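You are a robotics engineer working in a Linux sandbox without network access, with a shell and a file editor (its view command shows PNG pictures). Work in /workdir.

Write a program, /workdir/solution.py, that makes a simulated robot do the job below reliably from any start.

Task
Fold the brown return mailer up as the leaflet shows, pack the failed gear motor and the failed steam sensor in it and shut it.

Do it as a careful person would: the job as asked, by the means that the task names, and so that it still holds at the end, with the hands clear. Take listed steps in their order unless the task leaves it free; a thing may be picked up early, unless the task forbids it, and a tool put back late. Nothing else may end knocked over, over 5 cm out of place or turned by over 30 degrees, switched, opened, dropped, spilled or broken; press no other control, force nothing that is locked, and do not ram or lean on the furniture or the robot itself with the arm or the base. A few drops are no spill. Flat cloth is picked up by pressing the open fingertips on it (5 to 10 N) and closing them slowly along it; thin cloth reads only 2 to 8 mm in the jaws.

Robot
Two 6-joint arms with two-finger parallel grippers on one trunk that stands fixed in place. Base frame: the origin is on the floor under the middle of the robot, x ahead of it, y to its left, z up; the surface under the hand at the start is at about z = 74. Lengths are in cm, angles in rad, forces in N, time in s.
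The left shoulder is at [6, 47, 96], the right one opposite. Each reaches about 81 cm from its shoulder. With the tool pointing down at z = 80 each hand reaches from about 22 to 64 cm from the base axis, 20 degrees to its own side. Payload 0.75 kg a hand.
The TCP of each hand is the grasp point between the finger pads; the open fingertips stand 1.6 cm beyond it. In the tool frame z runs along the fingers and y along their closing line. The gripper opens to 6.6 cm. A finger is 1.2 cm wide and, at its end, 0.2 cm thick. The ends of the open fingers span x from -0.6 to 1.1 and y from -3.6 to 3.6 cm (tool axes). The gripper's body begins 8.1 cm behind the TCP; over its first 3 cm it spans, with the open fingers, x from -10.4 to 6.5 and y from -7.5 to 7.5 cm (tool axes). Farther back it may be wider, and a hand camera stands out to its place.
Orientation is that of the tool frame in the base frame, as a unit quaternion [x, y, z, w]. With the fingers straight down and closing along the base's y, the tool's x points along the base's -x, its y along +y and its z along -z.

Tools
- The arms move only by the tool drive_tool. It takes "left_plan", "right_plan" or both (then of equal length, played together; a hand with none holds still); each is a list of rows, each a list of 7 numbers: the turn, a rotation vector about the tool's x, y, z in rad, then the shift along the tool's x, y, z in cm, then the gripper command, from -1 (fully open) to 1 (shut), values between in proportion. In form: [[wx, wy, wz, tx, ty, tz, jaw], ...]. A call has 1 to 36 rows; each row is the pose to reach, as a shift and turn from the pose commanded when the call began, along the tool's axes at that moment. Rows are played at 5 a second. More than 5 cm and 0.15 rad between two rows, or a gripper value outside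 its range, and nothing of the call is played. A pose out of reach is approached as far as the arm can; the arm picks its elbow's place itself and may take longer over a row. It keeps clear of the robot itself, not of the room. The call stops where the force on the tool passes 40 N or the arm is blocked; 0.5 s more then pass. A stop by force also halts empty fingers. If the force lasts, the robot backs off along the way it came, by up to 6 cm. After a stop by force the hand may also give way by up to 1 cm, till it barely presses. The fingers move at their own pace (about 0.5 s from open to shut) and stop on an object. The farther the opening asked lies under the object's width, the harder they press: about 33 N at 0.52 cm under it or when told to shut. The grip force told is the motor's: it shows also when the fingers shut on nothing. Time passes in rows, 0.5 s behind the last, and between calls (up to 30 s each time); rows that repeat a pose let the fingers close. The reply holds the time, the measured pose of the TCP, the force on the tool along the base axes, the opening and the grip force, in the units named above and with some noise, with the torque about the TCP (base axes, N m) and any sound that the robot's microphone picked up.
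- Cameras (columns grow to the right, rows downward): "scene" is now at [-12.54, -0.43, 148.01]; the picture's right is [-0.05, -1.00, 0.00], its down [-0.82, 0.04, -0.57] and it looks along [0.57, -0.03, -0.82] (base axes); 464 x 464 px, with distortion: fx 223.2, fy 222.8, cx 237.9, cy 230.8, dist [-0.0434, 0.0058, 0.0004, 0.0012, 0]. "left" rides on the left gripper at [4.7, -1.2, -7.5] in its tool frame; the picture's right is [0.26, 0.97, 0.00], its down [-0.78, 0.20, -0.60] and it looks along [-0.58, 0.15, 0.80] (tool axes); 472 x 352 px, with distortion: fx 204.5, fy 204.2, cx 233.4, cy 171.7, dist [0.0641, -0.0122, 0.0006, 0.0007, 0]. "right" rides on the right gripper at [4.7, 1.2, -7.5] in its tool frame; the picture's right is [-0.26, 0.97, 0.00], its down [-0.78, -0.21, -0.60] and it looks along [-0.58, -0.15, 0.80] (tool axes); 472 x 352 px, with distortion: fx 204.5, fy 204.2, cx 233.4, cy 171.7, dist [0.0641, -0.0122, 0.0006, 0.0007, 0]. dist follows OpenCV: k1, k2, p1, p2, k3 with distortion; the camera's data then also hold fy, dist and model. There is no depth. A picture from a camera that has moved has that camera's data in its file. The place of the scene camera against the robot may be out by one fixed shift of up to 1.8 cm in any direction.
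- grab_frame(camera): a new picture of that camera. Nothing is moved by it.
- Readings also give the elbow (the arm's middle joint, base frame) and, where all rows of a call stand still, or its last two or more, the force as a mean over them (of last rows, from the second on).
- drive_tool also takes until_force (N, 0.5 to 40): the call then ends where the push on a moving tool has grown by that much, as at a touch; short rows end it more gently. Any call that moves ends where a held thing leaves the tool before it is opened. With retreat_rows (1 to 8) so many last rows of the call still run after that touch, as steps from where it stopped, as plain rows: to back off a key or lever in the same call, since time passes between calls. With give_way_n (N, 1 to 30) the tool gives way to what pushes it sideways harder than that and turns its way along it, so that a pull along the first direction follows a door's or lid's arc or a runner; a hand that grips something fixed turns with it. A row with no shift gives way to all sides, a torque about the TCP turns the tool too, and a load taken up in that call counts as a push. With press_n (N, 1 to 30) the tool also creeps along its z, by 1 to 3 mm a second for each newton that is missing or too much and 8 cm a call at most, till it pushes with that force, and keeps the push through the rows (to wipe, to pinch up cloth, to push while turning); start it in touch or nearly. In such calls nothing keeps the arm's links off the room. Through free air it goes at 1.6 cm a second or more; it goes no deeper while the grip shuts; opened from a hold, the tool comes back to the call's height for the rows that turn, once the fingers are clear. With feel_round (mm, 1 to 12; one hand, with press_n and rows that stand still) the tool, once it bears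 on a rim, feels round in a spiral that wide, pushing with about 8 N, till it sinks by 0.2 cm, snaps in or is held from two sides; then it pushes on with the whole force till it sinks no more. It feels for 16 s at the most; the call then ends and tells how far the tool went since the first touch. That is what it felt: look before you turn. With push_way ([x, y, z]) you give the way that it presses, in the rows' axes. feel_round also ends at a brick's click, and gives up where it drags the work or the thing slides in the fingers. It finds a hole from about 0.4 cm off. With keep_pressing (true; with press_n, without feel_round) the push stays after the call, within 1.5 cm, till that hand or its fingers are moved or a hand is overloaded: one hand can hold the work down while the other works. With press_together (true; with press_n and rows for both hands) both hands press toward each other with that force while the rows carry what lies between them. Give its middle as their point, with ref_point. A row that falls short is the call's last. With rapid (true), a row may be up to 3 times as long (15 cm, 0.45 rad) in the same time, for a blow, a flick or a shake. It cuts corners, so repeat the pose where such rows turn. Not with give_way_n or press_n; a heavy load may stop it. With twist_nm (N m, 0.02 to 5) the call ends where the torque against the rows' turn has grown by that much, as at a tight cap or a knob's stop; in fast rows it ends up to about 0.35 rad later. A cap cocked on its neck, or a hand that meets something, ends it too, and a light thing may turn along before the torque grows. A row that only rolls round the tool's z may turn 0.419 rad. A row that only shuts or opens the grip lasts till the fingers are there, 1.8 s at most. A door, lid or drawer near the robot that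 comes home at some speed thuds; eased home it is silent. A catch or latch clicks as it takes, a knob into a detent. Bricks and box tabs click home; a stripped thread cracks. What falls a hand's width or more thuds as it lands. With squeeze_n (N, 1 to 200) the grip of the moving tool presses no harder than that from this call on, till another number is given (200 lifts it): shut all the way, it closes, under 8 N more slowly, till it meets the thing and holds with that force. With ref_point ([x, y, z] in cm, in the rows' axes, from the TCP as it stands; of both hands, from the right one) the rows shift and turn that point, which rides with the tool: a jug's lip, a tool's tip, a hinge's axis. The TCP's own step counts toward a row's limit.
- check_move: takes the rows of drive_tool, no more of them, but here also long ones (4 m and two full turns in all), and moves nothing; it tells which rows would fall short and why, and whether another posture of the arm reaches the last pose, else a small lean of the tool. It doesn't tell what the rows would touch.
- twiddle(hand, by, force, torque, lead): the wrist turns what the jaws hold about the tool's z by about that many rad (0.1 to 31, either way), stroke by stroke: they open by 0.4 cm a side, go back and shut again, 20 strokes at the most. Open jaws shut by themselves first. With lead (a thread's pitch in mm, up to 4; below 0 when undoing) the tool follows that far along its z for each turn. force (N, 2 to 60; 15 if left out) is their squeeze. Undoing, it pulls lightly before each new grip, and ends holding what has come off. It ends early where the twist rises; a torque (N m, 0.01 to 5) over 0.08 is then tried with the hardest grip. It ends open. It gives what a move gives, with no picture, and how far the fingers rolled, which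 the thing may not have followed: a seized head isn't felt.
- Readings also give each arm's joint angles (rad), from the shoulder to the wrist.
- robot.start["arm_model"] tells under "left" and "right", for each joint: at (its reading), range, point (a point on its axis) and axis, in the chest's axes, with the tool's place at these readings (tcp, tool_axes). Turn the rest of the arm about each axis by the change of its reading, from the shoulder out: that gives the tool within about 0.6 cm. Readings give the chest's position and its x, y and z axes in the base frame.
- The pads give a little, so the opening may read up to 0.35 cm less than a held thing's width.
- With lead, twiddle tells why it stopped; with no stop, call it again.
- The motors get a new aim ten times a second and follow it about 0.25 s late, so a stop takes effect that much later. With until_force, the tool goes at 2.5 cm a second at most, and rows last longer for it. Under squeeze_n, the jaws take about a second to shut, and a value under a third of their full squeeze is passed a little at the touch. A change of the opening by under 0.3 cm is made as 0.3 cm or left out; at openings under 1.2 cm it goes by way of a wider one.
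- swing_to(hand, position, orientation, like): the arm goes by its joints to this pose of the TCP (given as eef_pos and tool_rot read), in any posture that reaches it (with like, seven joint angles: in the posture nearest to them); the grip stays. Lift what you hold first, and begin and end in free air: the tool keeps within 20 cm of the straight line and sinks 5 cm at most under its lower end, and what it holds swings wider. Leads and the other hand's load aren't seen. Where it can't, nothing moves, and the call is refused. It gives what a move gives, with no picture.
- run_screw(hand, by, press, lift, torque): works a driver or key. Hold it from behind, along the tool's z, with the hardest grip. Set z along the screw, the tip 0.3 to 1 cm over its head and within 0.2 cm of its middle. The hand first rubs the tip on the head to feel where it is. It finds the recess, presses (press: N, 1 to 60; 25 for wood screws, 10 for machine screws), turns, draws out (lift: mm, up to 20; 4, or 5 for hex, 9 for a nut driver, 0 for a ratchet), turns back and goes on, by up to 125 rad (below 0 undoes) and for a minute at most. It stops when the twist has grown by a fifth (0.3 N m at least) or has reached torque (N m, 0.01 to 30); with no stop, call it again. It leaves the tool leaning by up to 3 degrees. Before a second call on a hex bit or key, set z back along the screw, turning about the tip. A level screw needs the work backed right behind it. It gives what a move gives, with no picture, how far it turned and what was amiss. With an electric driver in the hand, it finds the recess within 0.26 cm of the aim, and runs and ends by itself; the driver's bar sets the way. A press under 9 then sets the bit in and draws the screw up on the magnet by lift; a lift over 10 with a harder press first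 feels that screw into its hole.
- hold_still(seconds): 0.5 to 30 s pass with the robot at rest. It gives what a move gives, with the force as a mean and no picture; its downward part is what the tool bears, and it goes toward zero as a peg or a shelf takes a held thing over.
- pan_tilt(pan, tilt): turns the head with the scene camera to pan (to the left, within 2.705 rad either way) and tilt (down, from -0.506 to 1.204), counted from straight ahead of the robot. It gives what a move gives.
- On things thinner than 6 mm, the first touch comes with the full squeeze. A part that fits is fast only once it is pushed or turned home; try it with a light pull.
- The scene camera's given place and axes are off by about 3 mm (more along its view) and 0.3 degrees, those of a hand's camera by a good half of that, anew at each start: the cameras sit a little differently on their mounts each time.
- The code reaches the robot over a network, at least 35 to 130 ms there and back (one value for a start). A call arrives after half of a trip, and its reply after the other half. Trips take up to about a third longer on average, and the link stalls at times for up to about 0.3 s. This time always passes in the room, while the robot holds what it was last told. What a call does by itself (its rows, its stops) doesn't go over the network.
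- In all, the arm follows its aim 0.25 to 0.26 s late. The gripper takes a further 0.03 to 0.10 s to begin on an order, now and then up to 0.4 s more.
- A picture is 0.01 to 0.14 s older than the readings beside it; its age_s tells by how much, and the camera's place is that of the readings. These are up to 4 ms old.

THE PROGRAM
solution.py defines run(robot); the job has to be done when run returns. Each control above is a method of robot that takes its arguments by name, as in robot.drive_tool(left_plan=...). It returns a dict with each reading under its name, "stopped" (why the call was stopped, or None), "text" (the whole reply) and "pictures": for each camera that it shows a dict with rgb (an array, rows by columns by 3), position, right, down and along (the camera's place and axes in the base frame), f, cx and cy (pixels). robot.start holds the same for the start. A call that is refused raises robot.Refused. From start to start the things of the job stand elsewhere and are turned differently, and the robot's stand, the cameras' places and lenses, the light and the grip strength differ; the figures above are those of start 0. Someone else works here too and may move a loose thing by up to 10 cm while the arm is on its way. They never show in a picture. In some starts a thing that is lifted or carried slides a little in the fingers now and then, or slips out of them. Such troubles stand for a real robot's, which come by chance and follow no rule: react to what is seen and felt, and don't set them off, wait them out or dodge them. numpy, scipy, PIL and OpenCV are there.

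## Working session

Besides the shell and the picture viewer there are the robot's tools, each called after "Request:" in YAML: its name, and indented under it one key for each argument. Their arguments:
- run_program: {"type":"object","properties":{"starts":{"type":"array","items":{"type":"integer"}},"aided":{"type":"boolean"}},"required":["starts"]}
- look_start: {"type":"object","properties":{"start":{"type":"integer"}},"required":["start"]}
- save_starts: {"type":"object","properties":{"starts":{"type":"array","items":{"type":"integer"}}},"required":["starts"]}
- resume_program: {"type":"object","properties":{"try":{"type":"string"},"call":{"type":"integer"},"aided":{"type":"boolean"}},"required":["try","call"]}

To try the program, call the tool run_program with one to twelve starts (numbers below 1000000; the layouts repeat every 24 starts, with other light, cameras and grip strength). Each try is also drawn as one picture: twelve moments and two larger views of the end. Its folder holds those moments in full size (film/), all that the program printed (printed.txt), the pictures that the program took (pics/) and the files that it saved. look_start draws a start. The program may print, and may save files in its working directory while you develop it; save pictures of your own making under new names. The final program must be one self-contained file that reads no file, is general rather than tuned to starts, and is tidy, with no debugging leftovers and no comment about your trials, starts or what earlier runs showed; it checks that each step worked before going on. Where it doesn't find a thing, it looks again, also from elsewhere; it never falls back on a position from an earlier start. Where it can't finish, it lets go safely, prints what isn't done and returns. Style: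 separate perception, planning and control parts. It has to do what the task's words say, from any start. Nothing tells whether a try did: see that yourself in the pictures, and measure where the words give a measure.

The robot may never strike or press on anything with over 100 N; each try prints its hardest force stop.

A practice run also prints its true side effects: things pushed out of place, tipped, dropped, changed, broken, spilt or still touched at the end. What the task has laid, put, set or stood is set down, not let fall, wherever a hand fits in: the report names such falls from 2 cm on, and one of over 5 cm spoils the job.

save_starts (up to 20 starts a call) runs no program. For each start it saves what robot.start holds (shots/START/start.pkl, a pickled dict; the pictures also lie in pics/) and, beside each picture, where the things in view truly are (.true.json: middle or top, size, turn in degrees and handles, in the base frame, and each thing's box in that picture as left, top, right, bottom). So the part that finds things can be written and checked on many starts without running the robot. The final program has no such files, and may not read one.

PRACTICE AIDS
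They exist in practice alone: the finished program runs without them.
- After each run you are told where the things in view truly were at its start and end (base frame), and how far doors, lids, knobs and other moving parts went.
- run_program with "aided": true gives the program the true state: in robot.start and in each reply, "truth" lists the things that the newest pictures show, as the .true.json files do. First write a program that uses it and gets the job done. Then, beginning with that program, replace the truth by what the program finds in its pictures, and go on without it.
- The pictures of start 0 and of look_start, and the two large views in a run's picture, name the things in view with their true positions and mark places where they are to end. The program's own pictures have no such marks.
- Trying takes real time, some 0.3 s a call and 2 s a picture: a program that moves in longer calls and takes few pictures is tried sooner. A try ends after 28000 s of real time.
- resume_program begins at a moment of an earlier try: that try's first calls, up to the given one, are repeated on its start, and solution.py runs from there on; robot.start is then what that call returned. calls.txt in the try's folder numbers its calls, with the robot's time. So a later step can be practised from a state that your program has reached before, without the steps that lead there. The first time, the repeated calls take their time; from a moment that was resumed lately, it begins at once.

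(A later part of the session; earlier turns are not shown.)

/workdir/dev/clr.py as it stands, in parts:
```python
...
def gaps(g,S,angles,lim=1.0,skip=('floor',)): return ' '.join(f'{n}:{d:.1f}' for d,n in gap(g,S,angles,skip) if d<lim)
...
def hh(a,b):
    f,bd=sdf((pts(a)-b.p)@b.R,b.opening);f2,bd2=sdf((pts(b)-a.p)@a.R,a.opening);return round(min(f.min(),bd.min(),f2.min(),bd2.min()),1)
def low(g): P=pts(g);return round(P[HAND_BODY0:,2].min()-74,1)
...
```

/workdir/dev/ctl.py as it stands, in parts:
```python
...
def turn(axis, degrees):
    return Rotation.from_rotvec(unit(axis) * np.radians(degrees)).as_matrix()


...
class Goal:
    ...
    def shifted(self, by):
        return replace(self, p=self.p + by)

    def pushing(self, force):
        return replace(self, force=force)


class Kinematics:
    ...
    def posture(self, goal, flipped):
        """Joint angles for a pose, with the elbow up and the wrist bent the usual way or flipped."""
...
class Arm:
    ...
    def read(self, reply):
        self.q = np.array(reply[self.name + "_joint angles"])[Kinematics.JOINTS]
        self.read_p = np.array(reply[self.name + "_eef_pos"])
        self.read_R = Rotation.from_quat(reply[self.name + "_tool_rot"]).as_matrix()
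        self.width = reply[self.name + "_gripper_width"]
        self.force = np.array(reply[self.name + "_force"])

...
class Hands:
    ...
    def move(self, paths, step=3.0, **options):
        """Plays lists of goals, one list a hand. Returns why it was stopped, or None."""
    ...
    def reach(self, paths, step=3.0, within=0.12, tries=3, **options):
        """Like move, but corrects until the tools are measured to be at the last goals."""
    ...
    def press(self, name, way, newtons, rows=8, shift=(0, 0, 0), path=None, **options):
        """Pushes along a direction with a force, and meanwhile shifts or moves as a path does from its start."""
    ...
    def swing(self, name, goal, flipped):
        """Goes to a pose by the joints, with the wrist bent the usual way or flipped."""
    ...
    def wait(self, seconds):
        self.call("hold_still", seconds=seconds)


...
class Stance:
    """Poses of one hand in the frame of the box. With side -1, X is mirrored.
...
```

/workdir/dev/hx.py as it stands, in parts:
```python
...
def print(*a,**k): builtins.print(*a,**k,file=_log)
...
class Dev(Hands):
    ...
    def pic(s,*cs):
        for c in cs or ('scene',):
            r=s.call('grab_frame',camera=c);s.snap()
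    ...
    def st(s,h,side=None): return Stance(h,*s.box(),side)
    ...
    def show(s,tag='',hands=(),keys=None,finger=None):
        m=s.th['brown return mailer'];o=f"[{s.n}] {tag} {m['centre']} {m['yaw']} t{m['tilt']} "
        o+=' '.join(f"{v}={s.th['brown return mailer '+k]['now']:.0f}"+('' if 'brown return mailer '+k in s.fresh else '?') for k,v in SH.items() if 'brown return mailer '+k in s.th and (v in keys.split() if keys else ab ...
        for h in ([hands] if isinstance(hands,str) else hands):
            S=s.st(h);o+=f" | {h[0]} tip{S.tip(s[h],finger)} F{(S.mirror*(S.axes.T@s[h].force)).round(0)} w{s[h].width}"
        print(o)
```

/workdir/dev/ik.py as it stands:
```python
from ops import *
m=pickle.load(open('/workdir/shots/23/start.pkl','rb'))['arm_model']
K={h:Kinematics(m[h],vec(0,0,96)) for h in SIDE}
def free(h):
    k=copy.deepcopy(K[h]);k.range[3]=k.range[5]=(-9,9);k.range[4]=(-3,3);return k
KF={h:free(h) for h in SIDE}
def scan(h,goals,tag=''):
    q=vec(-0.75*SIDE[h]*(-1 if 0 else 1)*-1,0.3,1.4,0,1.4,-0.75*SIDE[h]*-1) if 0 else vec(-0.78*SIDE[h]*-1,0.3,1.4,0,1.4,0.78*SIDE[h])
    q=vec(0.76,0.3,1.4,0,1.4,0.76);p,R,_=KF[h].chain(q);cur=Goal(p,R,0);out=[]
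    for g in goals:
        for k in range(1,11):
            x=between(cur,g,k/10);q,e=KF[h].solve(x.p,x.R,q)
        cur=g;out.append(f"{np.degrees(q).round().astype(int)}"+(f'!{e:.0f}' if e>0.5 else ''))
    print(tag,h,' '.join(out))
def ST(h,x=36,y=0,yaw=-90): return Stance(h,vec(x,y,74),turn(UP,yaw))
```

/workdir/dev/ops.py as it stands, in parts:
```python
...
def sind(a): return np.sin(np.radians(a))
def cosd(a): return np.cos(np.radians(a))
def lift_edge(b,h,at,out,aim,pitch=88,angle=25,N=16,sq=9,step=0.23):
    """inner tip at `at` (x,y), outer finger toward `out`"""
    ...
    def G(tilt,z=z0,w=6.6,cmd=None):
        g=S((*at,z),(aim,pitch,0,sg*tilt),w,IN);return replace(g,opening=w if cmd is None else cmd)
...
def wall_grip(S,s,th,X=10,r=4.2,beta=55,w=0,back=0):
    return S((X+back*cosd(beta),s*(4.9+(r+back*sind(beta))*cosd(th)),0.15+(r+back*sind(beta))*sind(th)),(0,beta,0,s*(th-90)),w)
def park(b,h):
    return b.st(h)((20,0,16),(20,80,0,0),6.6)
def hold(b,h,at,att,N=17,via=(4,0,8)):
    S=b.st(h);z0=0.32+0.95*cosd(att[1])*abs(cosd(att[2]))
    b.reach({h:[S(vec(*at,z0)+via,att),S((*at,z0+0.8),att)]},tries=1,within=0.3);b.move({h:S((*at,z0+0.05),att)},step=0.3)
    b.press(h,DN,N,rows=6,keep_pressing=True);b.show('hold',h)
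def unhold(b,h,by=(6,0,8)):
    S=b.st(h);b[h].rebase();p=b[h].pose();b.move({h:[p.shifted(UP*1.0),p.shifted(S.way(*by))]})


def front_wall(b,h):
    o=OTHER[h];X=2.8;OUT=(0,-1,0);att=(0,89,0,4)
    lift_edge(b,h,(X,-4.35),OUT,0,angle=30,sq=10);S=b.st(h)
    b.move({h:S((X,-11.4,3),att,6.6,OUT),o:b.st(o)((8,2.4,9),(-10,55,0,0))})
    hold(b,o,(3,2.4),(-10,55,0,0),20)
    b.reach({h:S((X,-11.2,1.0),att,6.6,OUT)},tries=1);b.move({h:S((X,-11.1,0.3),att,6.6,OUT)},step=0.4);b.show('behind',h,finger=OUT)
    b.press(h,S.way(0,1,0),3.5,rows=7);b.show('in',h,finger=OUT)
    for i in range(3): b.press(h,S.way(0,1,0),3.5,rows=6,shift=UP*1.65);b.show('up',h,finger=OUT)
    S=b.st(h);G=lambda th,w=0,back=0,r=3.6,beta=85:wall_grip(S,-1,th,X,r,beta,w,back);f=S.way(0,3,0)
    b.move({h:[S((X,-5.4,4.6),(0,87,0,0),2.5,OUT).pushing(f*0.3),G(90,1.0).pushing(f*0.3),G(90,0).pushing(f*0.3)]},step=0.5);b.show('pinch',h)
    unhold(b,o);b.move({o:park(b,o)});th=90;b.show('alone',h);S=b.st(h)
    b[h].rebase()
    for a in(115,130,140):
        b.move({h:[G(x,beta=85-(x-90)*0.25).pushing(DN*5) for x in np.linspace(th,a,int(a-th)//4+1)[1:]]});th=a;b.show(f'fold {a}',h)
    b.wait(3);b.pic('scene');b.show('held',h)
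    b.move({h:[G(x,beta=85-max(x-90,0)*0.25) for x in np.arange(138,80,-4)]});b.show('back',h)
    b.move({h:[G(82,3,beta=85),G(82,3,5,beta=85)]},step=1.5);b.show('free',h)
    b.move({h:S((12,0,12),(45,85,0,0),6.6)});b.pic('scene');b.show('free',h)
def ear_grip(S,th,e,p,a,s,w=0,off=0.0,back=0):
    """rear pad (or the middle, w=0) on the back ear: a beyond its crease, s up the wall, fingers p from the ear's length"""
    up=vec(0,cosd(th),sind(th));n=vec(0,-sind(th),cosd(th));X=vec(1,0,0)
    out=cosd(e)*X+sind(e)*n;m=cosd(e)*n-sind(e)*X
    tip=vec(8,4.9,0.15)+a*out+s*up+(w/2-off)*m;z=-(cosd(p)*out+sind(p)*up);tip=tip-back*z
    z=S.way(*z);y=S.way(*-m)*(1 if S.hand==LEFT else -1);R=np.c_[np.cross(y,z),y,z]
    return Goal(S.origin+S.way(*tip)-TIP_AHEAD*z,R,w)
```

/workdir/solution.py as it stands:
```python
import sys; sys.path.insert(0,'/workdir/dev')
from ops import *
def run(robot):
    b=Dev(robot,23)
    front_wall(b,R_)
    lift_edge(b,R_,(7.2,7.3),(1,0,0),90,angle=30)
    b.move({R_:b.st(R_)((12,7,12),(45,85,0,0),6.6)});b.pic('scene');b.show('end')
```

```bash
/workdir/dev/lg
```

```text
/workdir/runs/042_start23
[7] squeeze in[ 2.81 -4.31  0.39] out[  2.78 -10.55   0.15] w6.25 t14.9 [35.1, -1.9, 74.1] -82.0 t0 
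[8] tilt in[ 2.84 -4.3   0.43] out[  2.8  -10.41   1.63] w6.22 t16.8 [35.1, -1.9, 74.1] -82.0 t0 F=15
[9] tilt in[ 2.77 -4.54  0.46] out[ 2.76 -9.73  3.16] w5.85 t18.5 [35.1, -1.9, 74.1] -82.0 t0 F=32
[10] let go in[ 3.51 -4.29  2.28] out[  3.4  -10.07   5.44] w6.59 t20.1 [35.1, -1.9, 74.2] -82.0 t0 F=10
[14] hold [35.1, -1.9, 74.1] -82.0 t0 F=10 | l tip[2.36 2.71 0.88] F[15. -9. 22.] w0.0
[17] behind [35.2, -1.9, 74.1] -82.0 t0 F=10 | r tip[  3.08 -11.32   0.11] F[ 5. -4.  5.] w6.59
[18] in [35.2, -1.9, 74.1] -82.0 t0 F=10 | r tip[  2.83 -10.97   0.09] F[ 7. -7.  6.] w6.59
[19] up [35.2, -2.0, 74.1] -82.0 t0 F=17 | r tip[  3.06 -10.3    0.73] F[ 4. -6. -3.] w6.59
[20] up [35.3, -2.0, 74.2] -81.0 t0 F=25 | r tip[ 3.09 -9.99  1.52] F[ 2. -6. -6.] w6.59
[21] up [35.4, -2.1, 74.1] -81.0 t0 F=45 | r tip[ 3.04 -8.84  3.11] F[ 1. -6. -6.] w6.59
[22] pinch [35.7, -2.2, 74.1] -79.0 t0 F=94 | r tip[ 2.69 -4.48  4.67] F[-2. -0.  3.] w0.3
[24] alone [36.8, -2.2, 74.2] -82.0 t0 F=88 | r tip[ 2.74 -5.06  4.74] F[-2.  1.  0.] w0.26
[25] fold 115 [36.8, -2.2, 74.1] -82.0 t0 F=117 | r tip[ 2.58 -2.83  4.18] F[ 2. -4. 16.] w0.26
[26] fold 130 [36.8, -2.2, 74.1] -82.0 t0 F=132 | r tip[ 2.53 -1.86  3.56] F[ 0. -3. 14.] w0.26
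```

```bash
cd /workdir; python - <<'E'
s=open('dev/ops.py').read()
a=s.index('def front_wall');c=s.index('def ear_grip')
new='''def HOME(h,x=33.5,y=0,yaw=-90,side=None): return Stance(h,vec(x,y,74),turn(UP,yaw),side)
def front_wall(b,h):
    o=OTHER[h];X=2.8;OUT=(0,-1,0);att=(0,78,0,4);be=78
    lift_edge(b,h,(X,-4.35),OUT,0,angle=30,sq=10);S=b.st(h)
    b.move({h:S((X,-11.4,3),att,6.6,OUT),o:b.st(o)((8,2.4,9),(-10,55,0,0))})
    hold(b,o,(3,2.4),(-10,55,0,0),20)
    b.reach({h:S((X,-11.2,1.0),att,6.6,OUT)},tries=1);b.move({h:S((X,-11.1,0.45),att,6.6,OUT)},step=0.4);b.show('behind',h,finger=OUT)
    b.press(h,S.way(0,1,0),3.5,rows=7);b.show('in',h,finger=OUT)
    for i in range(6):
        z=S.tip(b[h],OUT)[2]
        if z>3.9 or (hx.DRY and i>2):break
        b.press(h,S.way(0,1,0),3.5,rows=8,shift=UP*min(2.2,4.9-z));b.show('up',h,finger=OUT)
    S=b.st(h);G=lambda th,w=0,back=0,r=3.8:wall_grip(S,-1,th,X,r,be,w,back);f=S.way(0,1,0)
    b.move({h:[S((X,-6.2,4.2),(0,be,0,0),2.5,OUT).pushing(f),G(85,1.0),G(85,0)]},step=0.5);b.show('pinch',h)
    b.reach({h:G(85)},tries=0)
    unhold(b,o);b.move({o:park(b,o)});b.show('alone',h)
    S=HOME(h);b.reach({h:G(85)},tries=1);b.show('home',h);th=85
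    for a in(115,130,140):
        b.move({h:[G(x).pushing(DN*5) for x in np.linspace(th,a,int(a-th)//4+1)[1:]]});th=a;b.show(f'fold {a}',h)
    b.wait(3);b.pic('scene');b.show('held',h)
    b.move({h:[G(x) for x in np.arange(138,80,-4)]});b.show('back',h)
    b.move({h:[G(82,3),G(82,3,5)]},step=1.5);b.show('free',h)
    b.move({h:S((12,0,12),(45,85,0,0),6.6)});b.pic('scene');b.show('free',h)
'''
open('dev/ops.py','w').write(s[:a]+new+s[c:])
E
python dev/dry.py 23 | grep -v '^\['
```

```text
time 56.900000000000006
```

Request:
run_program:
  starts: [23]
  aided: true

```text
start 23: the program ran to its end; ended at 82 s after 47 calls; force stops 0; side effects: none; picture: runs/043_start23/film.png
truly, at the start (base frame, cm): brown return mailer middle [35.1, -1.9, 74.1], turned -82.0 degrees; failed gear motor middle [39.5, 29.3, 74.9], turned -104.0 degrees; brown return mailer inside top [35.5, -1.9, 74.3], turned -82.0 degrees; failed steam sensor middle [30.6, -28.9, 74.9], turned -89.0 degrees; brown return mailer right inner wall middle [37.6, -19.4, 74.1], turned to -0.0 degrees (shut 90.0, open 0.0); brown return mailer right wall top middle [37.2, -16.2, 74.1], turned to -0.0 degrees (shut 90.0, open 0.0); brown return mailer right outer wall middle [36.7, -13.0, 74.1], turned to -0.0 degrees (shut 90.0, open 0.0); brown return mailer right front ear middle [29.0, -13.0, 74.1], turned to -0.0 degrees (shut 90.0, open 0.0); brown return mailer right back ear middle [44.1, -10.8, 74.1], turned to 0.0 degrees (shut 90.0, open 0.0); brown return mailer left inner wall middle [32.6, 15.5, 74.1], turned to -0.0 degrees (shut 90.0, open 0.0); brown return mailer left wall top middle [33.0, 12.4, 74.1], turned to -0.0 degrees (shut 90.0, open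 0.0); brown return mailer left outer wall middle [33.5, 9.2, 74.1], turned to -0.0 degrees (shut 90.0, open 0.0); brown return mailer left front ear middle [26.1, 7.0, 74.1], turned to -0.0 degrees (shut 90.0, open 0.0); brown return mailer left back ear middle [41.2, 9.2, 74.1], turned to 0.0 degrees (shut 90.0, open 0.0); brown return mailer right lid wing middle [51.7, -8.9, 74.1], turned to 0.0 degrees (shut 90.0, open 0.0); brown return mailer front wall middle [27.4, -3.0, 74.1], turned to 0.0 degrees (shut 90.0, open 0.0)
truly, at the end (base frame, cm): brown return mailer middle [33.3, 0.4, 74.2], turned -92.0 degrees; failed gear motor middle [39.5, 29.3, 74.9], turned -104.0 degrees; brown return mailer inside top [33.7, 0.4, 74.3], turned -92.0 degrees; failed steam sensor middle [30.6, -28.9, 74.9], turned -89.0 degrees; brown return mailer right back ear middle [40.7, -9.9, 74.5], turned to 10.6 degrees (shut 90.0, open 0.0); brown return mailer right wall top middle [32.9, -14.1, 74.2], turned to -0.0 degrees (shut 90.0, open 0.0); brown return mailer right outer wall middle [33.0, -10.9, 74.2], turned to 0.1 degrees (shut 90.0, open 0.0); brown return mailer right inner wall middle [32.8, -17.2, 74.2], turned to -0.0 degrees (shut 90.0, open 0.0); brown return mailer right lid wing middle [48.5, -9.3, 74.2], turned to 0.2 degrees (shut 90.0, open 0.0); brown return mailer right front ear middle [27.5, -9.6, 76.9], turned to -1.2 degrees (shut 90.0, open 0.0); brown return mailer left front ear middle [28.1, 10.7, 76.9], turned to -1.2 degrees (shut 90.0, open 0.0); brown return mailer left inner wall middle [33.8, 18.0, 74.2], turned to 0.0 degrees (shut 90.0, open 0.0); brown return mailer left wall top middle [33.7, 14.9, 74.2], turned to 0.0 degrees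 (shut 90.0, open 0.0); brown return mailer back wall middle [41.1, 0.2, 74.1], turned to 0.1 degrees (shut 90.0, open 0.0); brown return mailer left outer wall middle [33.6, 11.6, 74.2], turned to 0.0 degrees (shut 90.0, open 0.0); brown return mailer lid middle [48.8, 0.0, 74.2], turned to 0.1 degrees (shut 90.0, open 0.0)
truly, parts that move: brown return mailer right inner wall turns from 90 (shut) to 0 (open) degrees: -0 at the start, -0 to -0 on the way, -0 at the end; brown return mailer right wall top turns from 90 (shut) to 0 (open) degrees: -0 at the start, -0 to -0 on the way, -0 at the end; brown return mailer right outer wall turns from 90 (shut) to 0 (open) degrees: -0 at the start, -0 to 0.3 on the way, 0.1 at the end; brown return mailer right front ear turns from 90 (shut) to 0 (open) degrees: -0 at the start, -8.7 to -0 on the way, -1.2 at the end; brown return mailer right back ear turns from 90 (shut) to 0 (open) degrees: 0 at the start, 0 to 33.2 on the way, 10.6 at the end; brown return mailer left inner wall turns from 90 (shut) to 0 (open) degrees: -0 at the start, -0 to -0 on the way, 0 at the end; brown return mailer left wall top turns from 90 (shut) to 0 (open) degrees: -0 at the start, -0 to -0 on the way, 0 at the end; brown return mailer left outer wall turns from 90 (shut) to 0 (open) degrees: -0 at the start, -0 to 0.1 on the way, 0 at the end
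```

```bash
/workdir/dev/lg
```

```text
/workdir/runs/043_start23
[7] squeeze in[ 2.96 -4.38  0.43] out[  2.86 -10.6    0.17] w6.22 t14.8 [35.1, -1.9, 74.1] -82.0 t0 
[8] tilt in[ 2.93 -4.39  0.41] out[  2.84 -10.42   1.57] w6.14 t16.8 [35.1, -1.9, 74.1] -82.0 t0 F=14
[9] tilt in[ 2.87 -4.61  0.47] out[ 2.83 -9.76  3.16] w5.81 t18.5 [35.1, -1.9, 74.1] -82.0 t0 F=32
[10] let go in[ 3.54 -4.27  2.32] out[  3.43 -10.07   5.44] w6.59 t20.1 [35.1, -1.9, 74.2] -82.0 t0 F=10
[14] hold [35.1, -1.9, 74.1] -82.0 t0 F=10 | l tip[2.3  2.77 0.88] F[16. -9. 23.] w0.0
[17] behind [35.2, -1.9, 74.1] -82.0 t0 F=10 | r tip[  2.97 -11.31   0.29] F[ 6. -5. 10.] w6.59
[18] in [35.2, -1.9, 74.1] -82.0 t0 F=10 | r tip[  2.89 -11.22   0.28] F[ 7. -6.  7.] w6.59
[19] up [35.2, -2.0, 74.1] -82.0 t0 F=17 | r tip[  2.99 -10.38   1.15] F[ 3. -7. -2.] w6.59
[20] up [35.3, -2.0, 74.1] -81.0 t0 F=33 | r tip[ 2.98 -9.68  2.61] F[ 3. -8. -5.] w6.59
[21] up [35.6, -2.1, 74.2] -80.0 t0 F=64 | r tip[ 3.01 -7.44  4.98] F[-0. -2. -8.] w6.59
[22] pinch [35.6, -2.1, 74.1] -80.0 t0 F=88 | r tip[ 2.97 -4.93  4.54] F[-2.  1.  3.] w0.26
[25] alone [35.9, -2.0, 74.1] -80.0 t0 F=87 | r tip[ 2.82 -5.05  4.54] F[ 6. -5. 16.] w0.26
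[27] home [36.2, -0.3, 74.1] -90.0 t0 F=70 | r tip[ 2.92 -6.47  4.26] F[ 6.  7. 16.] w0.44
[28] fold 115 [36.2, -0.3, 74.1] -90.0 t0 F=103 | r tip[ 2.86 -4.05  4.4 ] F[ 7.  5. 22.] w0.37
[29] fold 130 [35.2, -0.3, 74.1] -93.0 t0 F=128 | r tip[ 2.86 -2.37  3.61] F[ 3.  6. 20.] w0.22
[30] fold 140 [34.0, -0.2, 74.1] -92.0 t0 F=139 lfe=-3 rfe=-3 | r tip[ 2.82 -1.78  3.02] F[ 5.  3. 20.] w0.22
[32] held [33.9, -0.2, 74.1] -92.0 t0 F=141 lfe=-9 rfe=-9 | r tip[ 2.82 -1.62  2.91] F[ 4.  4. 20.] w0.22
[33] back [33.2, 0.3, 74.2] -92.0 t0 F=81 lfe=-1 rfe=-1 | r tip[ 2.9  -5.58  4.38] F[ 3.  2. 12.] w0.22
[34] free [33.2, 0.2, 74.2] -92.0 t0 F=78 lfe=-1 rfe=-1 | r tip[ 3.92 -7.45  7.59] F[-8.  3. -4.] w3.03
[36] free [33.2, 0.2, 74.2] -92.0 t0 F=78 lfe=-1 rfe=-1 | r tip[11.88 -0.87 10.82] F[-1.  0. -4.] w6.59
[42] squeeze in[7.43 7.04 0.38] out[12.27  7.05  0.14] w4.85 t75.4 [33.2, 0.2, 74.2] -92.0 t0 F=78 lfe=-1 rfe=-1
[43] tilt in[7.44 7.12 0.41] out[12.12  7.12  1.31] w4.77 t76.8 [33.2, 0.2, 74.2] -92.0 t0 F=78 lfe=-1 rfe=-1 rbe=15
[44] tilt in[7.39 7.12 0.45] out[11.53  7.12  2.57] w4.66 t78.0 [33.2, 0.2, 74.2] -92.0 t0 F=78 lfe=-1 rfe=-1 rbe=33
[45] let go in[7.28 7.18 2.38] out[13.07  7.21  5.53] w6.59 t79.6 [33.3, 0.4, 74.2] -92.0 t0 F=78 lfe=-1 rfe=-1 rbe=11
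[47] end [33.3, 0.4, 74.2] -92.0 t0 F=78? lfe=-1 rfe=-1 rbe=11
```

```bash
cd /workdir; tail -3 runs/043_start23/calls.txt; cat >> dev/ops.py <<'E'
def back_wall(b,h):
    o=OTHER[h];S=b.st(h)
    b.move({h:S((14,4,18),(45,85,0,0),6.6)})
    b.swing(h,wall_grip(S,1,105,6.8,4.6,38,3,12),True);b.show('swung',h)
    hold(b,o,(0.3,-0.4),(20,66,-65,0),20,via=(1,0,10));S=b.st(h)
    P=[(0,41,0,.5,3,6.6),(10,39,5,.5,3.2,6.6),(20,35,13,.5,3.3,6),(35,28,23,.5,3.4,5),(50,18,33,.4,3.6,4),(65,6,40,.3,3.8,3)]
    G=[ear_grip(S,*p) for p in P]
    b.move({h:[ear_grip(S,60,10,38,4,5,3,back=6).shifted(UP*3),ear_grip(S,30,30,20,4,4,5,back=3).shifted(UP*4),G[0].shifted(S.way(5.5,0,4))]})
    b.reach({h:G[0].shifted(S.way(5,0,1))},tries=1);b.show('ready',h,finger=LO);b.pic('scene',h)
    b.move({h:G[0].shifted(S.way(4.8,0,0.15))},step=0.4);b.show('down',h,finger=LO)
    b.move({h:G[0].shifted(S.way(2,0,0.1))},step=0.6);b.show('under',h,finger=LO)
    b.move({h:G[0].shifted(S.way(0,0,0.1))},step=0.6);b.show('under',h,finger=LO);b.pic('scene',h)
    for p,g in zip(P[1:],G[1:]):
        b.move({h:g},step=1);b.show(f'sweep {p[0]}',h,finger=(0,1,-1))
    b.pic('scene',h)
E
cat > solution.py <<'E'
import sys; sys.path.insert(0,'/workdir/dev')
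from ops import *
def run(robot):
    b=Dev(robot,23)
    back_wall(b,R_)
E
ls tmp/snaps | grep '^23_8'; cat > tmp/t.py <<'E'
import sys; sys.path.insert(0,'/workdir/dev')
from ik import *
from clr import *
S=HOME(R_);T=HOME(L)
P=[(0,41,0,.5,3,6.6),(10,39,5,.5,3.2,6.6),(20,35,13,.5,3.3,6),(35,28,23,.5,3.4,5),(50,18,33,.4,3.6,4),(65,6,40,.3,3.8,3),(75,0,42,-.7,4.3,2)]
for at,att in [((1.5,0),(15,62,-75,0)),((0.3,-0.4),(20,66,-65,0)),((0.3,-1.4),(26,69,-61,0)),((2,0),(0,60,-80,0)),((0,1),(0,50,-90,0)),((0,1.5),(10,50,-80,0)),((0,1.5),(20,50,-70,0)),((0,1.5),(20,50,0,0))]:
    g=T((*at,0.5),att);print(at,att)
    for p in P[-3:]: print('    ',p[0],gaps(g,T,{'front':80,'back':p[0]},1.5),hh(g,ear_grip(S,*p)))
E
python tmp/t.py
```

```text
45 79.6 s drive_tool
46 81.8 s drive_tool
47 82.0 s grab_frame
23_8.20.pkl
23_8.30.pkl
23_8.40.pkl
23_8.50.pkl
23_8.90.pkl
23_80.00.pkl
23_81.30.pkl
23_81.80.pkl
23_87.50.pkl
23_89.30.pkl
(1.5, 0) (15, 62, -75, 0)
     50 front/B:0.6 left front ear/B:1.2 left front ear/f:1.5 front/f:1.5 6.2
     65 left wing/B:0.3 front/B:0.6 lid/B:0.7 left front ear/B:1.2 left front ear/f:1.5 front/f:1.5 6.4
     75 left wing/B:-1.2 lid/B:-1.0 flap/B:-0.3 front/B:0.6 left front ear/B:1.2 left front ear/f:1.5 front/f:1.5 6.2
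(0.3, -0.4) (20, 66, -65, 0)
     50 front/B:0.8 front/f:1.2 left front ear/f:1.5 5.2
     65 front/B:0.8 front/f:1.2 lid/B:1.2 left front ear/f:1.5 5.1
     75 lid/B:-0.6 left wing/B:0.0 flap/B:0.3 front/B:0.8 front/f:1.2 left front ear/f:1.5 5.1
(0.3, -1.4) (26, 69, -61, 0)
     50 front/f:0.2 left front ear/B:1.2 front/B:1.3 5.6
     65 front/f:0.2 left front ear/B:1.2 front/B:1.3 5.0
     75 front/f:0.2 lid/B:0.4 left front ear/B:1.2 left wing/B:1.3 front/B:1.3 4.8
(2, 0) (0, 60, -80, 0)
     50 left front ear/B:0.7 front/B:0.8 6.5
     65 left wing/B:-0.8 lid/B:-0.7 left front ear/B:0.7 flap/B:0.7 front/B:0.8 6.7
     75 lid/B:-2.1 left wing/B:-2.1 flap/B:-0.7 left front ear/B:0.7 front/B:0.8 6.6
(0, 1) (0, 50, -90, 0)
     50 left wing/B:-0.2 front/B:0.3 lid/B:0.4 left front ear/B:0.7 6.1
     65 left wing/B:-2.1 lid/B:-1.2 front/B:0.3 left front ear/B:0.7 flap/B:1.3 6.4
     75 left wing/B:-1.2 lid/B:-1.0 front/B:0.3 left front ear/B:0.7 6.0
(0, 1.5) (10, 50, -80, 0)
     50 front/B:-0.2 left front ear/B:0.5 left wing/B:0.9 6.3
     65 left wing/B:-1.2 lid/B:-0.8 front/B:-0.2 left front ear/B:0.5 flap/B:1.0 6.5
     75 left wing/B:-2.2 lid/B:-1.1 front/B:-0.2 left front ear/B:0.5 flap/B:1.4 5.9
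(0, 1.5) (20, 50, -70, 0)
     50 front/B:-1.0 left front ear/B:0.5 6.2
     65 front/B:-1.0 left wing/B:-0.1 left front ear/B:0.5 lid/B:0.7 6.2
     75 left wing/B:-1.3 lid/B:-1.1 front/B:-1.0 left front ear/B:0.5 flap/B:0.6 5.9
(0, 1.5) (20, 50, 0, 0)
     50 front/B:-0.1 left front ear/B:1.1 front/f:1.1 left front ear/f:1.1 6.8
     65 front/B:-0.1 left front ear/B:1.1 front/f:1.1 left front ear/f:1.1 left back ear/B:1.2 left wing/B:1.2 lid/B:1.3 6.7
     75 left wing/B:-0.1 lid/B:-0.1 front/B:-0.1 left back ear/B:0.4 left front ear/B:1.1 front/f:1.1 left front ear/f:1.1 back/B:1.2 5.9
```

```bash
cd /workdir; ls -t tmp/snaps | head -3; python dev/dry.py 23 81.8 | grep -v '^\['
```

```text
23_81.80.pkl
23_79.60.pkl
23_78.00.pkl
snap (81.8, (np.float64(32.07), np.float64(18.12), np.float64(90.58)), (np.float64(40.02), np.float64(-13.25), np.float64(85.83))) (81.8, (32.07, 18.12, 90.58), (40.02, -13.25, 85.83)) 47
   swing right [45. 20. 91.  2. 67.  5.] [ 29.  12. 135. -73. -36.  22.] box [ 35. -20.  87.] [ 47. -15.  92.]
time 106.29999999999998
```

Request:
resume_program:
  try: "043_start23"
  call: 47
  aided: true

```text
start 23: the program ran to its end; ended at 110 s after 23 calls; force stops 0; side effects: wr box is still touched; wr box right back ear is still touched; picture: runs/044_start23/film.png
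truly, at the start (base frame, cm): brown return mailer middle [35.1, -1.9, 74.1], turned -82.0 degrees; failed gear motor middle [39.5, 29.3, 74.9], turned -104.0 degrees; brown return mailer inside top [35.5, -1.9, 74.3], turned -82.0 degrees; failed steam sensor middle [30.6, -28.9, 74.9], turned -89.0 degrees; brown return mailer right inner wall middle [37.6, -19.4, 74.1], turned to -0.0 degrees (shut 90.0, open 0.0); brown return mailer right wall top middle [37.2, -16.2, 74.1], turned to -0.0 degrees (shut 90.0, open 0.0); brown return mailer right outer wall middle [36.7, -13.0, 74.1], turned to -0.0 degrees (shut 90.0, open 0.0); brown return mailer right front ear middle [29.0, -13.0, 74.1], turned to -0.0 degrees (shut 90.0, open 0.0); brown return mailer right back ear middle [44.1, -10.8, 74.1], turned to 0.0 degrees (shut 90.0, open 0.0); brown return mailer left inner wall middle [32.6, 15.5, 74.1], turned to -0.0 degrees (shut 90.0, open 0.0); brown return mailer left wall top middle [33.0, 12.4, 74.1], turned to -0.0 degrees (shut 90.0, open 0.0); brown return mailer left outer wall middle [33.5, 9.2, 74.1], turned to -0.0 degrees (shut 90.0, open 0.0); brown return mailer left front ear middle [26.1, 7.0, 74.1], turned to -0.0 degrees (shut 90.0, open 0.0); brown return mailer left back ear middle [41.2, 9.2, 74.1], turned to 0.0 degrees (shut 90.0, open 0.0); brown return mailer right lid wing middle [51.7, -8.9, 74.1], turned to 0.0 degrees (shut 90.0, open 0.0); brown return mailer front wall middle [27.4, -3.0, 74.1], turned to 0.0 degrees (shut 90.0, open 0.0)
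truly, at the end (base frame, cm): brown return mailer middle [33.4, 0.3, 74.1], turned -91.0 degrees; failed gear motor middle [39.5, 29.3, 74.9], turned -104.0 degrees; brown return mailer inside top [33.8, 0.3, 74.3], turned -91.0 degrees; failed steam sensor middle [30.6, -28.9, 74.9], turned -89.0 degrees; brown return mailer right back ear middle [40.8, -8.1, 76.3], turned to 85.1 degrees (shut 90.0, open 0.0); brown return mailer front wall middle [27.9, 0.4, 77.0], turned to 77.9 degrees (shut 90.0, open 0.0); brown return mailer right outer wall middle [33.1, -11.0, 74.2], turned to 0.1 degrees (shut 90.0, open 0.0); brown return mailer back wall middle [41.2, 0.1, 74.2], turned to 0.2 degrees (shut 90.0, open 0.0); brown return mailer right wall top middle [33.0, -14.2, 74.2], turned to -0.0 degrees (shut 90.0, open 0.0); brown return mailer right inner wall middle [32.9, -17.4, 74.2], turned to -0.0 degrees (shut 90.0, open 0.0); brown return mailer left front ear middle [28.2, 10.5, 76.8], turned to -1.2 degrees (shut 90.0, open 0.0); brown return mailer left outer wall middle [33.7, 11.5, 74.2], turned to 0.0 degrees (shut 90.0, open 0.0); brown return mailer right front ear middle [27.6, -9.7, 76.8], turned to -1.2 degrees (shut 90.0, open 0.0); brown return mailer right lid wing middle [48.6, -9.4, 74.2], turned to 0.2 degrees (shut 90.0, open 0.0); brown return mailer left back ear middle [41.3, 10.2, 74.2], turned to 0.0 degrees (shut 90.0, open 0.0); brown return mailer left wall top middle [33.8, 14.7, 74.2], turned to 0.0 degrees (shut 90.0, open 0.0)
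truly, parts that move: brown return mailer right inner wall turns from 90 (shut) to 0 (open) degrees: -0 at the start, -0 to -0 on the way, -0 at the end; brown return mailer right wall top turns from 90 (shut) to 0 (open) degrees: -0 at the start, -0 to -0 on the way, -0 at the end; brown return mailer right outer wall turns from 90 (shut) to 0 (open) degrees: -0 at the start, -0 to 0.3 on the way, 0.1 at the end; brown return mailer right front ear turns from 90 (shut) to 0 (open) degrees: -0 at the start, -8.7 to -0 on the way, -1.2 at the end; brown return mailer right back ear turns from 90 (shut) to 0 (open) degrees: 0 at the start, 0 to 85.1 on the way, 85.1 at the end; brown return mailer left inner wall turns from 90 (shut) to 0 (open) degrees: -0 at the start, -0 to -0 on the way, 0 at the end; brown return mailer left wall top turns from 90 (shut) to 0 (open) degrees: -0 at the start, -0 to -0 on the way, 0 at the end; brown return mailer left outer wall turns from 90 (shut) to 0 (open) degrees: -0 at the start, -0 to 0.1 on the way, 0 at the end
```

```bash
/workdir/dev/lg
```

```text
/workdir/runs/044_start23
snap (82.0, (32.03, 18.12, 90.59), (39.99, -13.25, 85.83)) (81.8, (32.07, 18.12, 90.58), (40.02, -13.25, 85.83)) 47
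[49] swung [33.3, 0.4, 74.2] -92.0 t0 F=78 lfe=-1 rfe=-1 rbe=11 | r tip[16.36  1.66 10.8 ] F[-3.  4. -4.] w6.59
[53] hold [33.3, 0.4, 74.1] -92.0 t0 F=78 lfe=-1 rfe=-1 rbe=11 | l tip[-0.1  -0.22  0.5 ] F[ 14. -10.  23.] w0.0
[56] ready [33.4, 0.3, 74.1] -92.0 t0 F=78 lfe=-1 rfe=-1 rbe=11 | r tip[13.13  7.88  1.54] F[ 2. -3.  2.] w6.59
[59] down [33.4, 0.3, 74.1] -92.0 t0 F=78 lfe=-1 rfe=-1 rbe=11 | r tip[13.11  7.85  0.55] F[ 3. -4.  3.] w6.59
[60] under [33.4, 0.3, 74.1] -92.0 t0 F=78 lfe=-1 rfe=-1 rbe=19 | r tip[10.54  7.9   0.43] F[ 5. -5.  3.] w6.59
[61] under [33.4, 0.3, 74.1] -92.0 t0 F=78 lfe=-1 rfe=-1 rbe=33 | r tip[8.73 8.05 0.4 ] F[ 6. -5.  3.] w6.59
[64] sweep 10 [33.4, 0.3, 74.1] -92.0 t0 F=78 B=2 lfe=-1 rfe=-1 rbe=32 | r tip[8.73 8.   0.45] F[-4.  6. -6.] w6.59
[65] sweep 20 [33.4, 0.3, 74.1] -92.0 t0 F=78 B=9 lfe=-1 rfe=-1 rbe=38 | r tip[8.7  7.88 1.16] F[ 0. -1. -1.] w6.03
[66] sweep 35 [33.4, 0.3, 74.1] -92.0 t0 F=78 B=6 lfe=-1 rfe=-1 rbe=60 | r tip[8.88 7.78 1.87] F[1. 2. 0.] w5.07
[67] sweep 50 [33.4, 0.3, 74.1] -91.0 t0 F=78 lfe=-1 rfe=-1 rbe=82 | r tip[8.66 7.07 2.88] F[ 4. -6.  3.] w4.0
[68] sweep 65 [33.4, 0.3, 74.1] -91.0 t0 F=78 lfe=-1 rfe=-1 rbe=85 | r tip[8.58 6.26 3.14] F[ 0.  2. -5.] w3.0
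```

```bash
cd /workdir; cat > tmp/t.py <<'E'
import sys; sys.path.insert(0,'/workdir/dev')
from ik import *
from clr import *
S=HOME(R_);T=HOME(L)
P=[(0,41,0,.3,4.6,6.6),(10,39,3,0,4.6,6.6),(20,35,10,-.4,4.6,6),(35,28,20,-.8,4.6,5),(50,18,30,-1,4.6,4),(65,6,38,-1.2,4.5,3),(65,0,40,-1.2,4.5,0),(90,0,42,-1.2,4.5,0),(135,0,42,-1.2,4.5,0),(135,0,50,-1.2,4.5,0)]
q=None
for p in P:
    g=ear_grip(S,*p);print(p,gaps(g,S,{'front':80,'back':p[0],'right back ear':p[1]},1.0),low(g),np.degrees(K[R_].posture(g,True)).round())
E
python tmp/t.py
```

```text
(0, 41, 0, 0.3, 4.6, 6.6) right back ear/f:-0.1 back/f:0.1 lid/f:0.8 right wing/f:0.8 3.1 [  34.   43.   96. -100.  -40.  148.]
(10, 39, 3, 0, 4.6, 6.6) back/f:-0.1 right back ear/f:-0.1 lid/f:0.4 right wing/f:0.7 3.0 [ 35.  41. 101. -90. -37. 132.]
(20, 35, 10, -0.4, 4.6, 6) back/f:-0.1 right back ear/f:-0.1 lid/f:0.4 right wing/f:0.5 2.7 [ 34.  42. 101. -88. -41. 121.]
(35, 28, 20, -0.8, 4.6, 5) back/f:-0.1 right back ear/f:-0.1 right wing/f:-0.1 lid/f:0.3 2.8 [ 33.  42. 101. -90. -45. 107.]
(50, 18, 30, -1, 4.6, 4) right wing/f:-0.8 right back ear/f:-0.1 back/f:-0.1 lid/f:0.2 3.7 [ 32.  42.  99. -96. -50.  95.]
(65, 6, 38, -1.2, 4.5, 3) right wing/f:-0.1 right back ear/f:-0.1 back/f:-0.1 lid/f:0.0 right wing/B:0.6 4.6 [  32.   42.   98. -104.  -52.   83.]
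(65, 0, 40, -1.2, 4.5, 0) back/f:-0.1 right back ear/f:-0.1 lid/f:-0.1 right wing/f:-0.1 right wing/B:0.3 3.9 [  31.   46.   90. -110.  -58.   85.]
(90, 0, 42, -1.2, 4.5, 0) back/f:-0.1 right back ear/f:-0.1 lid/f:-0.1 right wing/f:-0.1 right wing/B:0.1 5.6 [ 37.  35. 107. -95. -37.  54.]
(135, 0, 42, -1.2, 4.5, 0) back/f:-0.1 right back ear/f:-0.1 lid/f:-0.1 right wing/f:-0.1 right wing/B:0.1 right front ear/f:0.7 right front ear/B:1.0 0.9 [ 52.  37. 128.  -7. -46. -51.]
(135, 0, 50, -1.2, 4.5, 0) right wing/B:-0.8 back/f:-0.1 right back ear/f:-0.1 lid/f:-0.1 right wing/f:-0.0 flap/B:0.1 right front ear/f:0.7 front/f:0.7 right front ear/B:1.0 1.7 [ 56.  34. 127.   9. -38. -61.]
```

```bash
cd /workdir; cat > tmp/t.py <<'E'
import sys; sys.path.insert(0,'/workdir/dev')
from ik import *
from clr import *
S=HOME(R_);T=HOME(L)
P=[(0,40,0,.3,4.6,6.6),(10,38,0,0,4.6,6.6),(20,34,4,-.4,4.6,6),(35,27,10,-.8,4.5,5),(50,16,18,-1,4.4,4),(65,5,28,-1.2,4.2,3),(65,0,32,-1.2,4.2,0),(90,0,35,-1.2,4.2,0),(115,0,38,-1.2,4.2,0),(135,0,42,-1.2,4.2,0)]
q=None
for p in P:
    g=ear_grip(S,*p);print(p,gaps(g,S,{'front':80,'back':p[0],'right back ear':p[1]},1.0),low(g),np.degrees(K[R_].posture(g,True)).round())
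E
python tmp/t.py
```

```text
(0, 40, 0, 0.3, 4.6, 6.6) right back ear/f:-0.1 back/f:0.1 lid/f:0.8 right wing/f:0.8 2.9 [ 33.  43.  96. -98. -40. 146.]
(10, 38, 0, 0, 4.6, 6.6) right back ear/f:-0.1 back/f:-0.1 lid/f:0.5 right wing/f:0.7 2.7 [ 35.  41. 103. -82. -36. 125.]
(20, 34, 4, -0.4, 4.6, 6) back/f:-0.1 right back ear/f:-0.1 lid/f:0.4 right wing/f:0.7 2.1 [ 35.  41. 106. -73. -39. 107.]
(35, 27, 10, -0.8, 4.5, 5) back/f:-0.1 right back ear/f:-0.1 lid/f:0.4 right wing/f:0.4 1.7 [ 34.  42. 109. -67. -46.  87.]
(50, 16, 18, -1, 4.4, 4) back/f:-0.1 right back ear/f:-0.1 right wing/f:-0.0 lid/f:0.3 1.9 [ 31.  44. 107. -74. -54.  74.]
(65, 5, 28, -1.2, 4.2, 3) back/f:-0.1 right back ear/f:-0.1 right wing/f:-0.0 lid/f:0.1 2.6 [ 31.  44. 103. -88. -55.  66.]
(65, 0, 32, -1.2, 4.2, 0) back/f:-0.1 right back ear/f:-0.1 lid/f:-0.0 right wing/f:-0.0 2.2 [ 29.  48.  94. -98. -59.  73.]
(90, 0, 35, -1.2, 4.2, 0) back/f:-0.1 right back ear/f:-0.1 lid/f:-0.1 right wing/f:-0.0 right wing/B:0.9 4.0 [ 35.  38. 109. -83. -43.  41.]
(115, 0, 38, -1.2, 4.2, 0) back/f:-0.1 right back ear/f:-0.1 lid/f:-0.1 right wing/f:-0.0 right wing/B:0.6 3.3 [ 43.  34. 122. -43. -36. -11.]
(135, 0, 42, -1.2, 4.2, 0) back/f:-0.1 right back ear/f:-0.1 lid/f:-0.1 right wing/f:-0.0 right wing/B:0.1 right front ear/f:0.7 right front ear/B:0.8 0.7 [ 52.  37. 127.  -7. -46. -51.]
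```

```bash
cd /workdir; python - <<'E'
s=open('dev/ops.py').read()
a=s.index('def back_wall')
new='''def back_wall(b,h,stage=0):
    o=OTHER[h];S=b.st(h)
    if stage<1:
        b.move({h:S((14,4,18),(45,85,0,0),6.6)})
        b.swing(h,wall_grip(S,1,105,6.8,4.6,38,3,12),True);b.show('swung',h)
        hold(b,o,(0.3,-0.4),(20,66,-65,0),20,via=(1,0,10));S=b.st(h)
    P=[(0,40,0,.3,4.6,6.6),(10,38,0,0,4.6,6.6),(20,34,4,-.4,4.6,6),(35,27,10,-.8,4.5,5),(50,16,18,-1,4.4,4),(65,5,32,-1.2,4.2,3)]
    G=[ear_grip(S,*p) for p in P]
    b.move({h:[ear_grip(S,60,10,38,4,5,3,back=6).shifted(UP*3),ear_grip(S,30,30,20,4,4,5,back=3).shifted(UP*4),G[0].shifted(S.way(5.5,-1,4))]})
    b.reach({h:G[0].shifted(S.way(5,-1,1))},tries=1);b.show('ready',h,finger=LO)
    b.move({h:G[0].shifted(S.way(4.8,-1,0.15))},step=0.4);b.show('down',h,finger=LO)
    b.move({h:G[0].shifted(S.way(2,-0.3,0.1))},step=0.6);b.show('under',h,finger=LO)
    b.move({h:G[0].shifted(S.way(0,0,0.1)).pushing(S.way(-1.5,0,0))},step=0.6);b.show('under',h,finger=LO)
    for p,g in zip(P[1:],G[1:]):
        b.move({h:g.pushing(S.way(-2,-sind(p[0])*3,cosd(p[0])*3))},step=1);b.show(f'sweep {p[0]}',h,finger=(0,1,-1))
    W=lambda th,w=0,back=0:ear_grip(S,th,0,40,-1.2,4.2,w,back=back)
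    b.move({h:[W(65,1.0).pushing(S.way(0,-2,1)),W(65).pushing(S.way(0,-2,1))]},step=0.5);b.show('pinch',h);b.pic('scene')
    unhold(b,o,(3,-1,3));b.move({o:park(b,o)});b.show('alone',h);th=65
    for a in(90,115,130,138):
        b.move({h:[W(x).pushing(DN*(5 if x>85 else 2)) for x in np.linspace(th,a,int(a-th)//4+1)[1:]]});th=a;b.show(f'fold {a}',h)
    b.wait(3);b.pic('scene');b.show('held',h)
    b.move({h:[W(x) for x in np.arange(136,80,-4)]});b.show('back',h)
    b.move({h:[W(82,3),W(82,3,7)]},step=1.5);b.pic('scene');b.show('free',h)
'''
open('dev/ops.py','w').write(s[:a]+new)
E
python dev/dry.py 23 81.8 | grep -v '^\['
```

```text
snap (81.8, (np.float64(32.07), np.float64(18.12), np.float64(90.58)), (np.float64(40.02), np.float64(-13.25), np.float64(85.83))) (81.8, (32.07, 18.12, 90.58), (40.02, -13.25, 85.83)) 47
   swing right [45. 20. 91.  2. 67.  5.] [ 29.  12. 135. -73. -36.  22.] box [ 35. -20.  87.] [ 47. -15.  92.]
   CHECK call 71 right ['table'] [34.68 -9.44 76.27] [ 0.89  0.67  2.24 -0.08 -0.81 -0.85]
time 121.79999999999998
```

Request:
resume_program:
  try: "043_start23"
  call: 47
  aided: true

```text
start 23: the program ran to its end; ended at 130 s after 30 calls; force stops 0; side effects: none; picture: runs/045_start23/film.png
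truly, at the start (base frame, cm): brown return mailer middle [35.1, -1.9, 74.1], turned -82.0 degrees; failed gear motor middle [39.5, 29.3, 74.9], turned -104.0 degrees; brown return mailer inside top [35.5, -1.9, 74.3], turned -82.0 degrees; failed steam sensor middle [30.6, -28.9, 74.9], turned -89.0 degrees; brown return mailer right inner wall middle [37.6, -19.4, 74.1], turned to -0.0 degrees (shut 90.0, open 0.0); brown return mailer right wall top middle [37.2, -16.2, 74.1], turned to -0.0 degrees (shut 90.0, open 0.0); brown return mailer right outer wall middle [36.7, -13.0, 74.1], turned to -0.0 degrees (shut 90.0, open 0.0); brown return mailer right front ear middle [29.0, -13.0, 74.1], turned to -0.0 degrees (shut 90.0, open 0.0); brown return mailer right back ear middle [44.1, -10.8, 74.1], turned to 0.0 degrees (shut 90.0, open 0.0); brown return mailer left inner wall middle [32.6, 15.5, 74.1], turned to -0.0 degrees (shut 90.0, open 0.0); brown return mailer left wall top middle [33.0, 12.4, 74.1], turned to -0.0 degrees (shut 90.0, open 0.0); brown return mailer left outer wall middle [33.5, 9.2, 74.1], turned to -0.0 degrees (shut 90.0, open 0.0); brown return mailer left front ear middle [26.1, 7.0, 74.1], turned to -0.0 degrees (shut 90.0, open 0.0); brown return mailer left back ear middle [41.2, 9.2, 74.1], turned to 0.0 degrees (shut 90.0, open 0.0); brown return mailer right lid wing middle [51.7, -8.9, 74.1], turned to 0.0 degrees (shut 90.0, open 0.0); brown return mailer front wall middle [27.4, -3.0, 74.1], turned to 0.0 degrees (shut 90.0, open 0.0)
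truly, at the end (base frame, cm): brown return mailer middle [33.1, 0.8, 74.1], turned -96.0 degrees; failed gear motor middle [39.5, 29.3, 74.9], turned -104.0 degrees; brown return mailer inside top [33.5, 0.7, 74.3], turned -96.0 degrees; failed steam sensor middle [30.6, -28.9, 74.9], turned -89.0 degrees; brown return mailer right lid wing middle [39.5, -9.2, 84.4], turned to 0.3 degrees (shut 90.0, open 0.0); brown return mailer right back ear middle [37.4, -9.8, 76.9], turned to 5.6 degrees (shut 90.0, open 0.0); brown return mailer right wall top middle [31.6, -13.6, 74.2], turned to 0.1 degrees (shut 90.0, open 0.0); brown return mailer right outer wall middle [31.9, -10.4, 74.2], turned to 0.3 degrees (shut 90.0, open 0.0); brown return mailer right inner wall middle [31.3, -16.8, 74.2], turned to -0.0 degrees (shut 90.0, open 0.0); brown return mailer lid middle [40.5, 0.0, 84.4], turned to 0.1 degrees (shut 90.0, open 0.0); brown return mailer right front ear middle [26.5, -8.7, 76.8], turned to -1.2 degrees (shut 90.0, open 0.0); brown return mailer back wall middle [38.6, 0.2, 77.0], turned to 75.9 degrees (shut 90.0, open 0.0); brown return mailer tuck flap middle [42.2, -0.2, 91.4], turned to -0.0 degrees (shut 90.0, open 0.0); brown return mailer left lid wing middle [41.4, 9.3, 84.4], turned to 0.2 degrees (shut 90.0, open 0.0); brown return mailer left inner wall middle [34.9, 18.3, 74.2], turned to 0.0 degrees (shut 90.0, open 0.0); brown return mailer left front ear middle [28.6, 11.4, 76.8], turned to -1.2 degrees (shut 90.0, open 0.0)
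truly, parts that move: brown return mailer right inner wall turns from 90 (shut) to 0 (open) degrees: -0 at the start, -0 to -0 on the way, -0 at the end; brown return mailer right wall top turns from 90 (shut) to 0 (open) degrees: -0 at the start, -0 to 0.1 on the way, 0.1 at the end; brown return mailer right outer wall turns from 90 (shut) to 0 (open) degrees: -0 at the start, -0 to 1.4 on the way, 0.3 at the end; brown return mailer right front ear turns from 90 (shut) to 0 (open) degrees: -0 at the start, -1.2 to -0 on the way, -1.2 at the end; brown return mailer right back ear turns from 90 (shut) to 0 (open) degrees: 0 at the start, -2.5 to 35.8 on the way, 5.6 at the end; brown return mailer left inner wall turns from 90 (shut) to 0 (open) degrees: -0 at the start, -0 to -0 on the way, 0 at the end; brown return mailer left wall top turns from 90 (shut) to 0 (open) degrees: -0 at the start, -0 to -0 on the way, 0 at the end; brown return mailer left outer wall turns from 90 (shut) to 0 (open) degrees: -0 at the start, -0 to -0 on the way, 0 at the end
```

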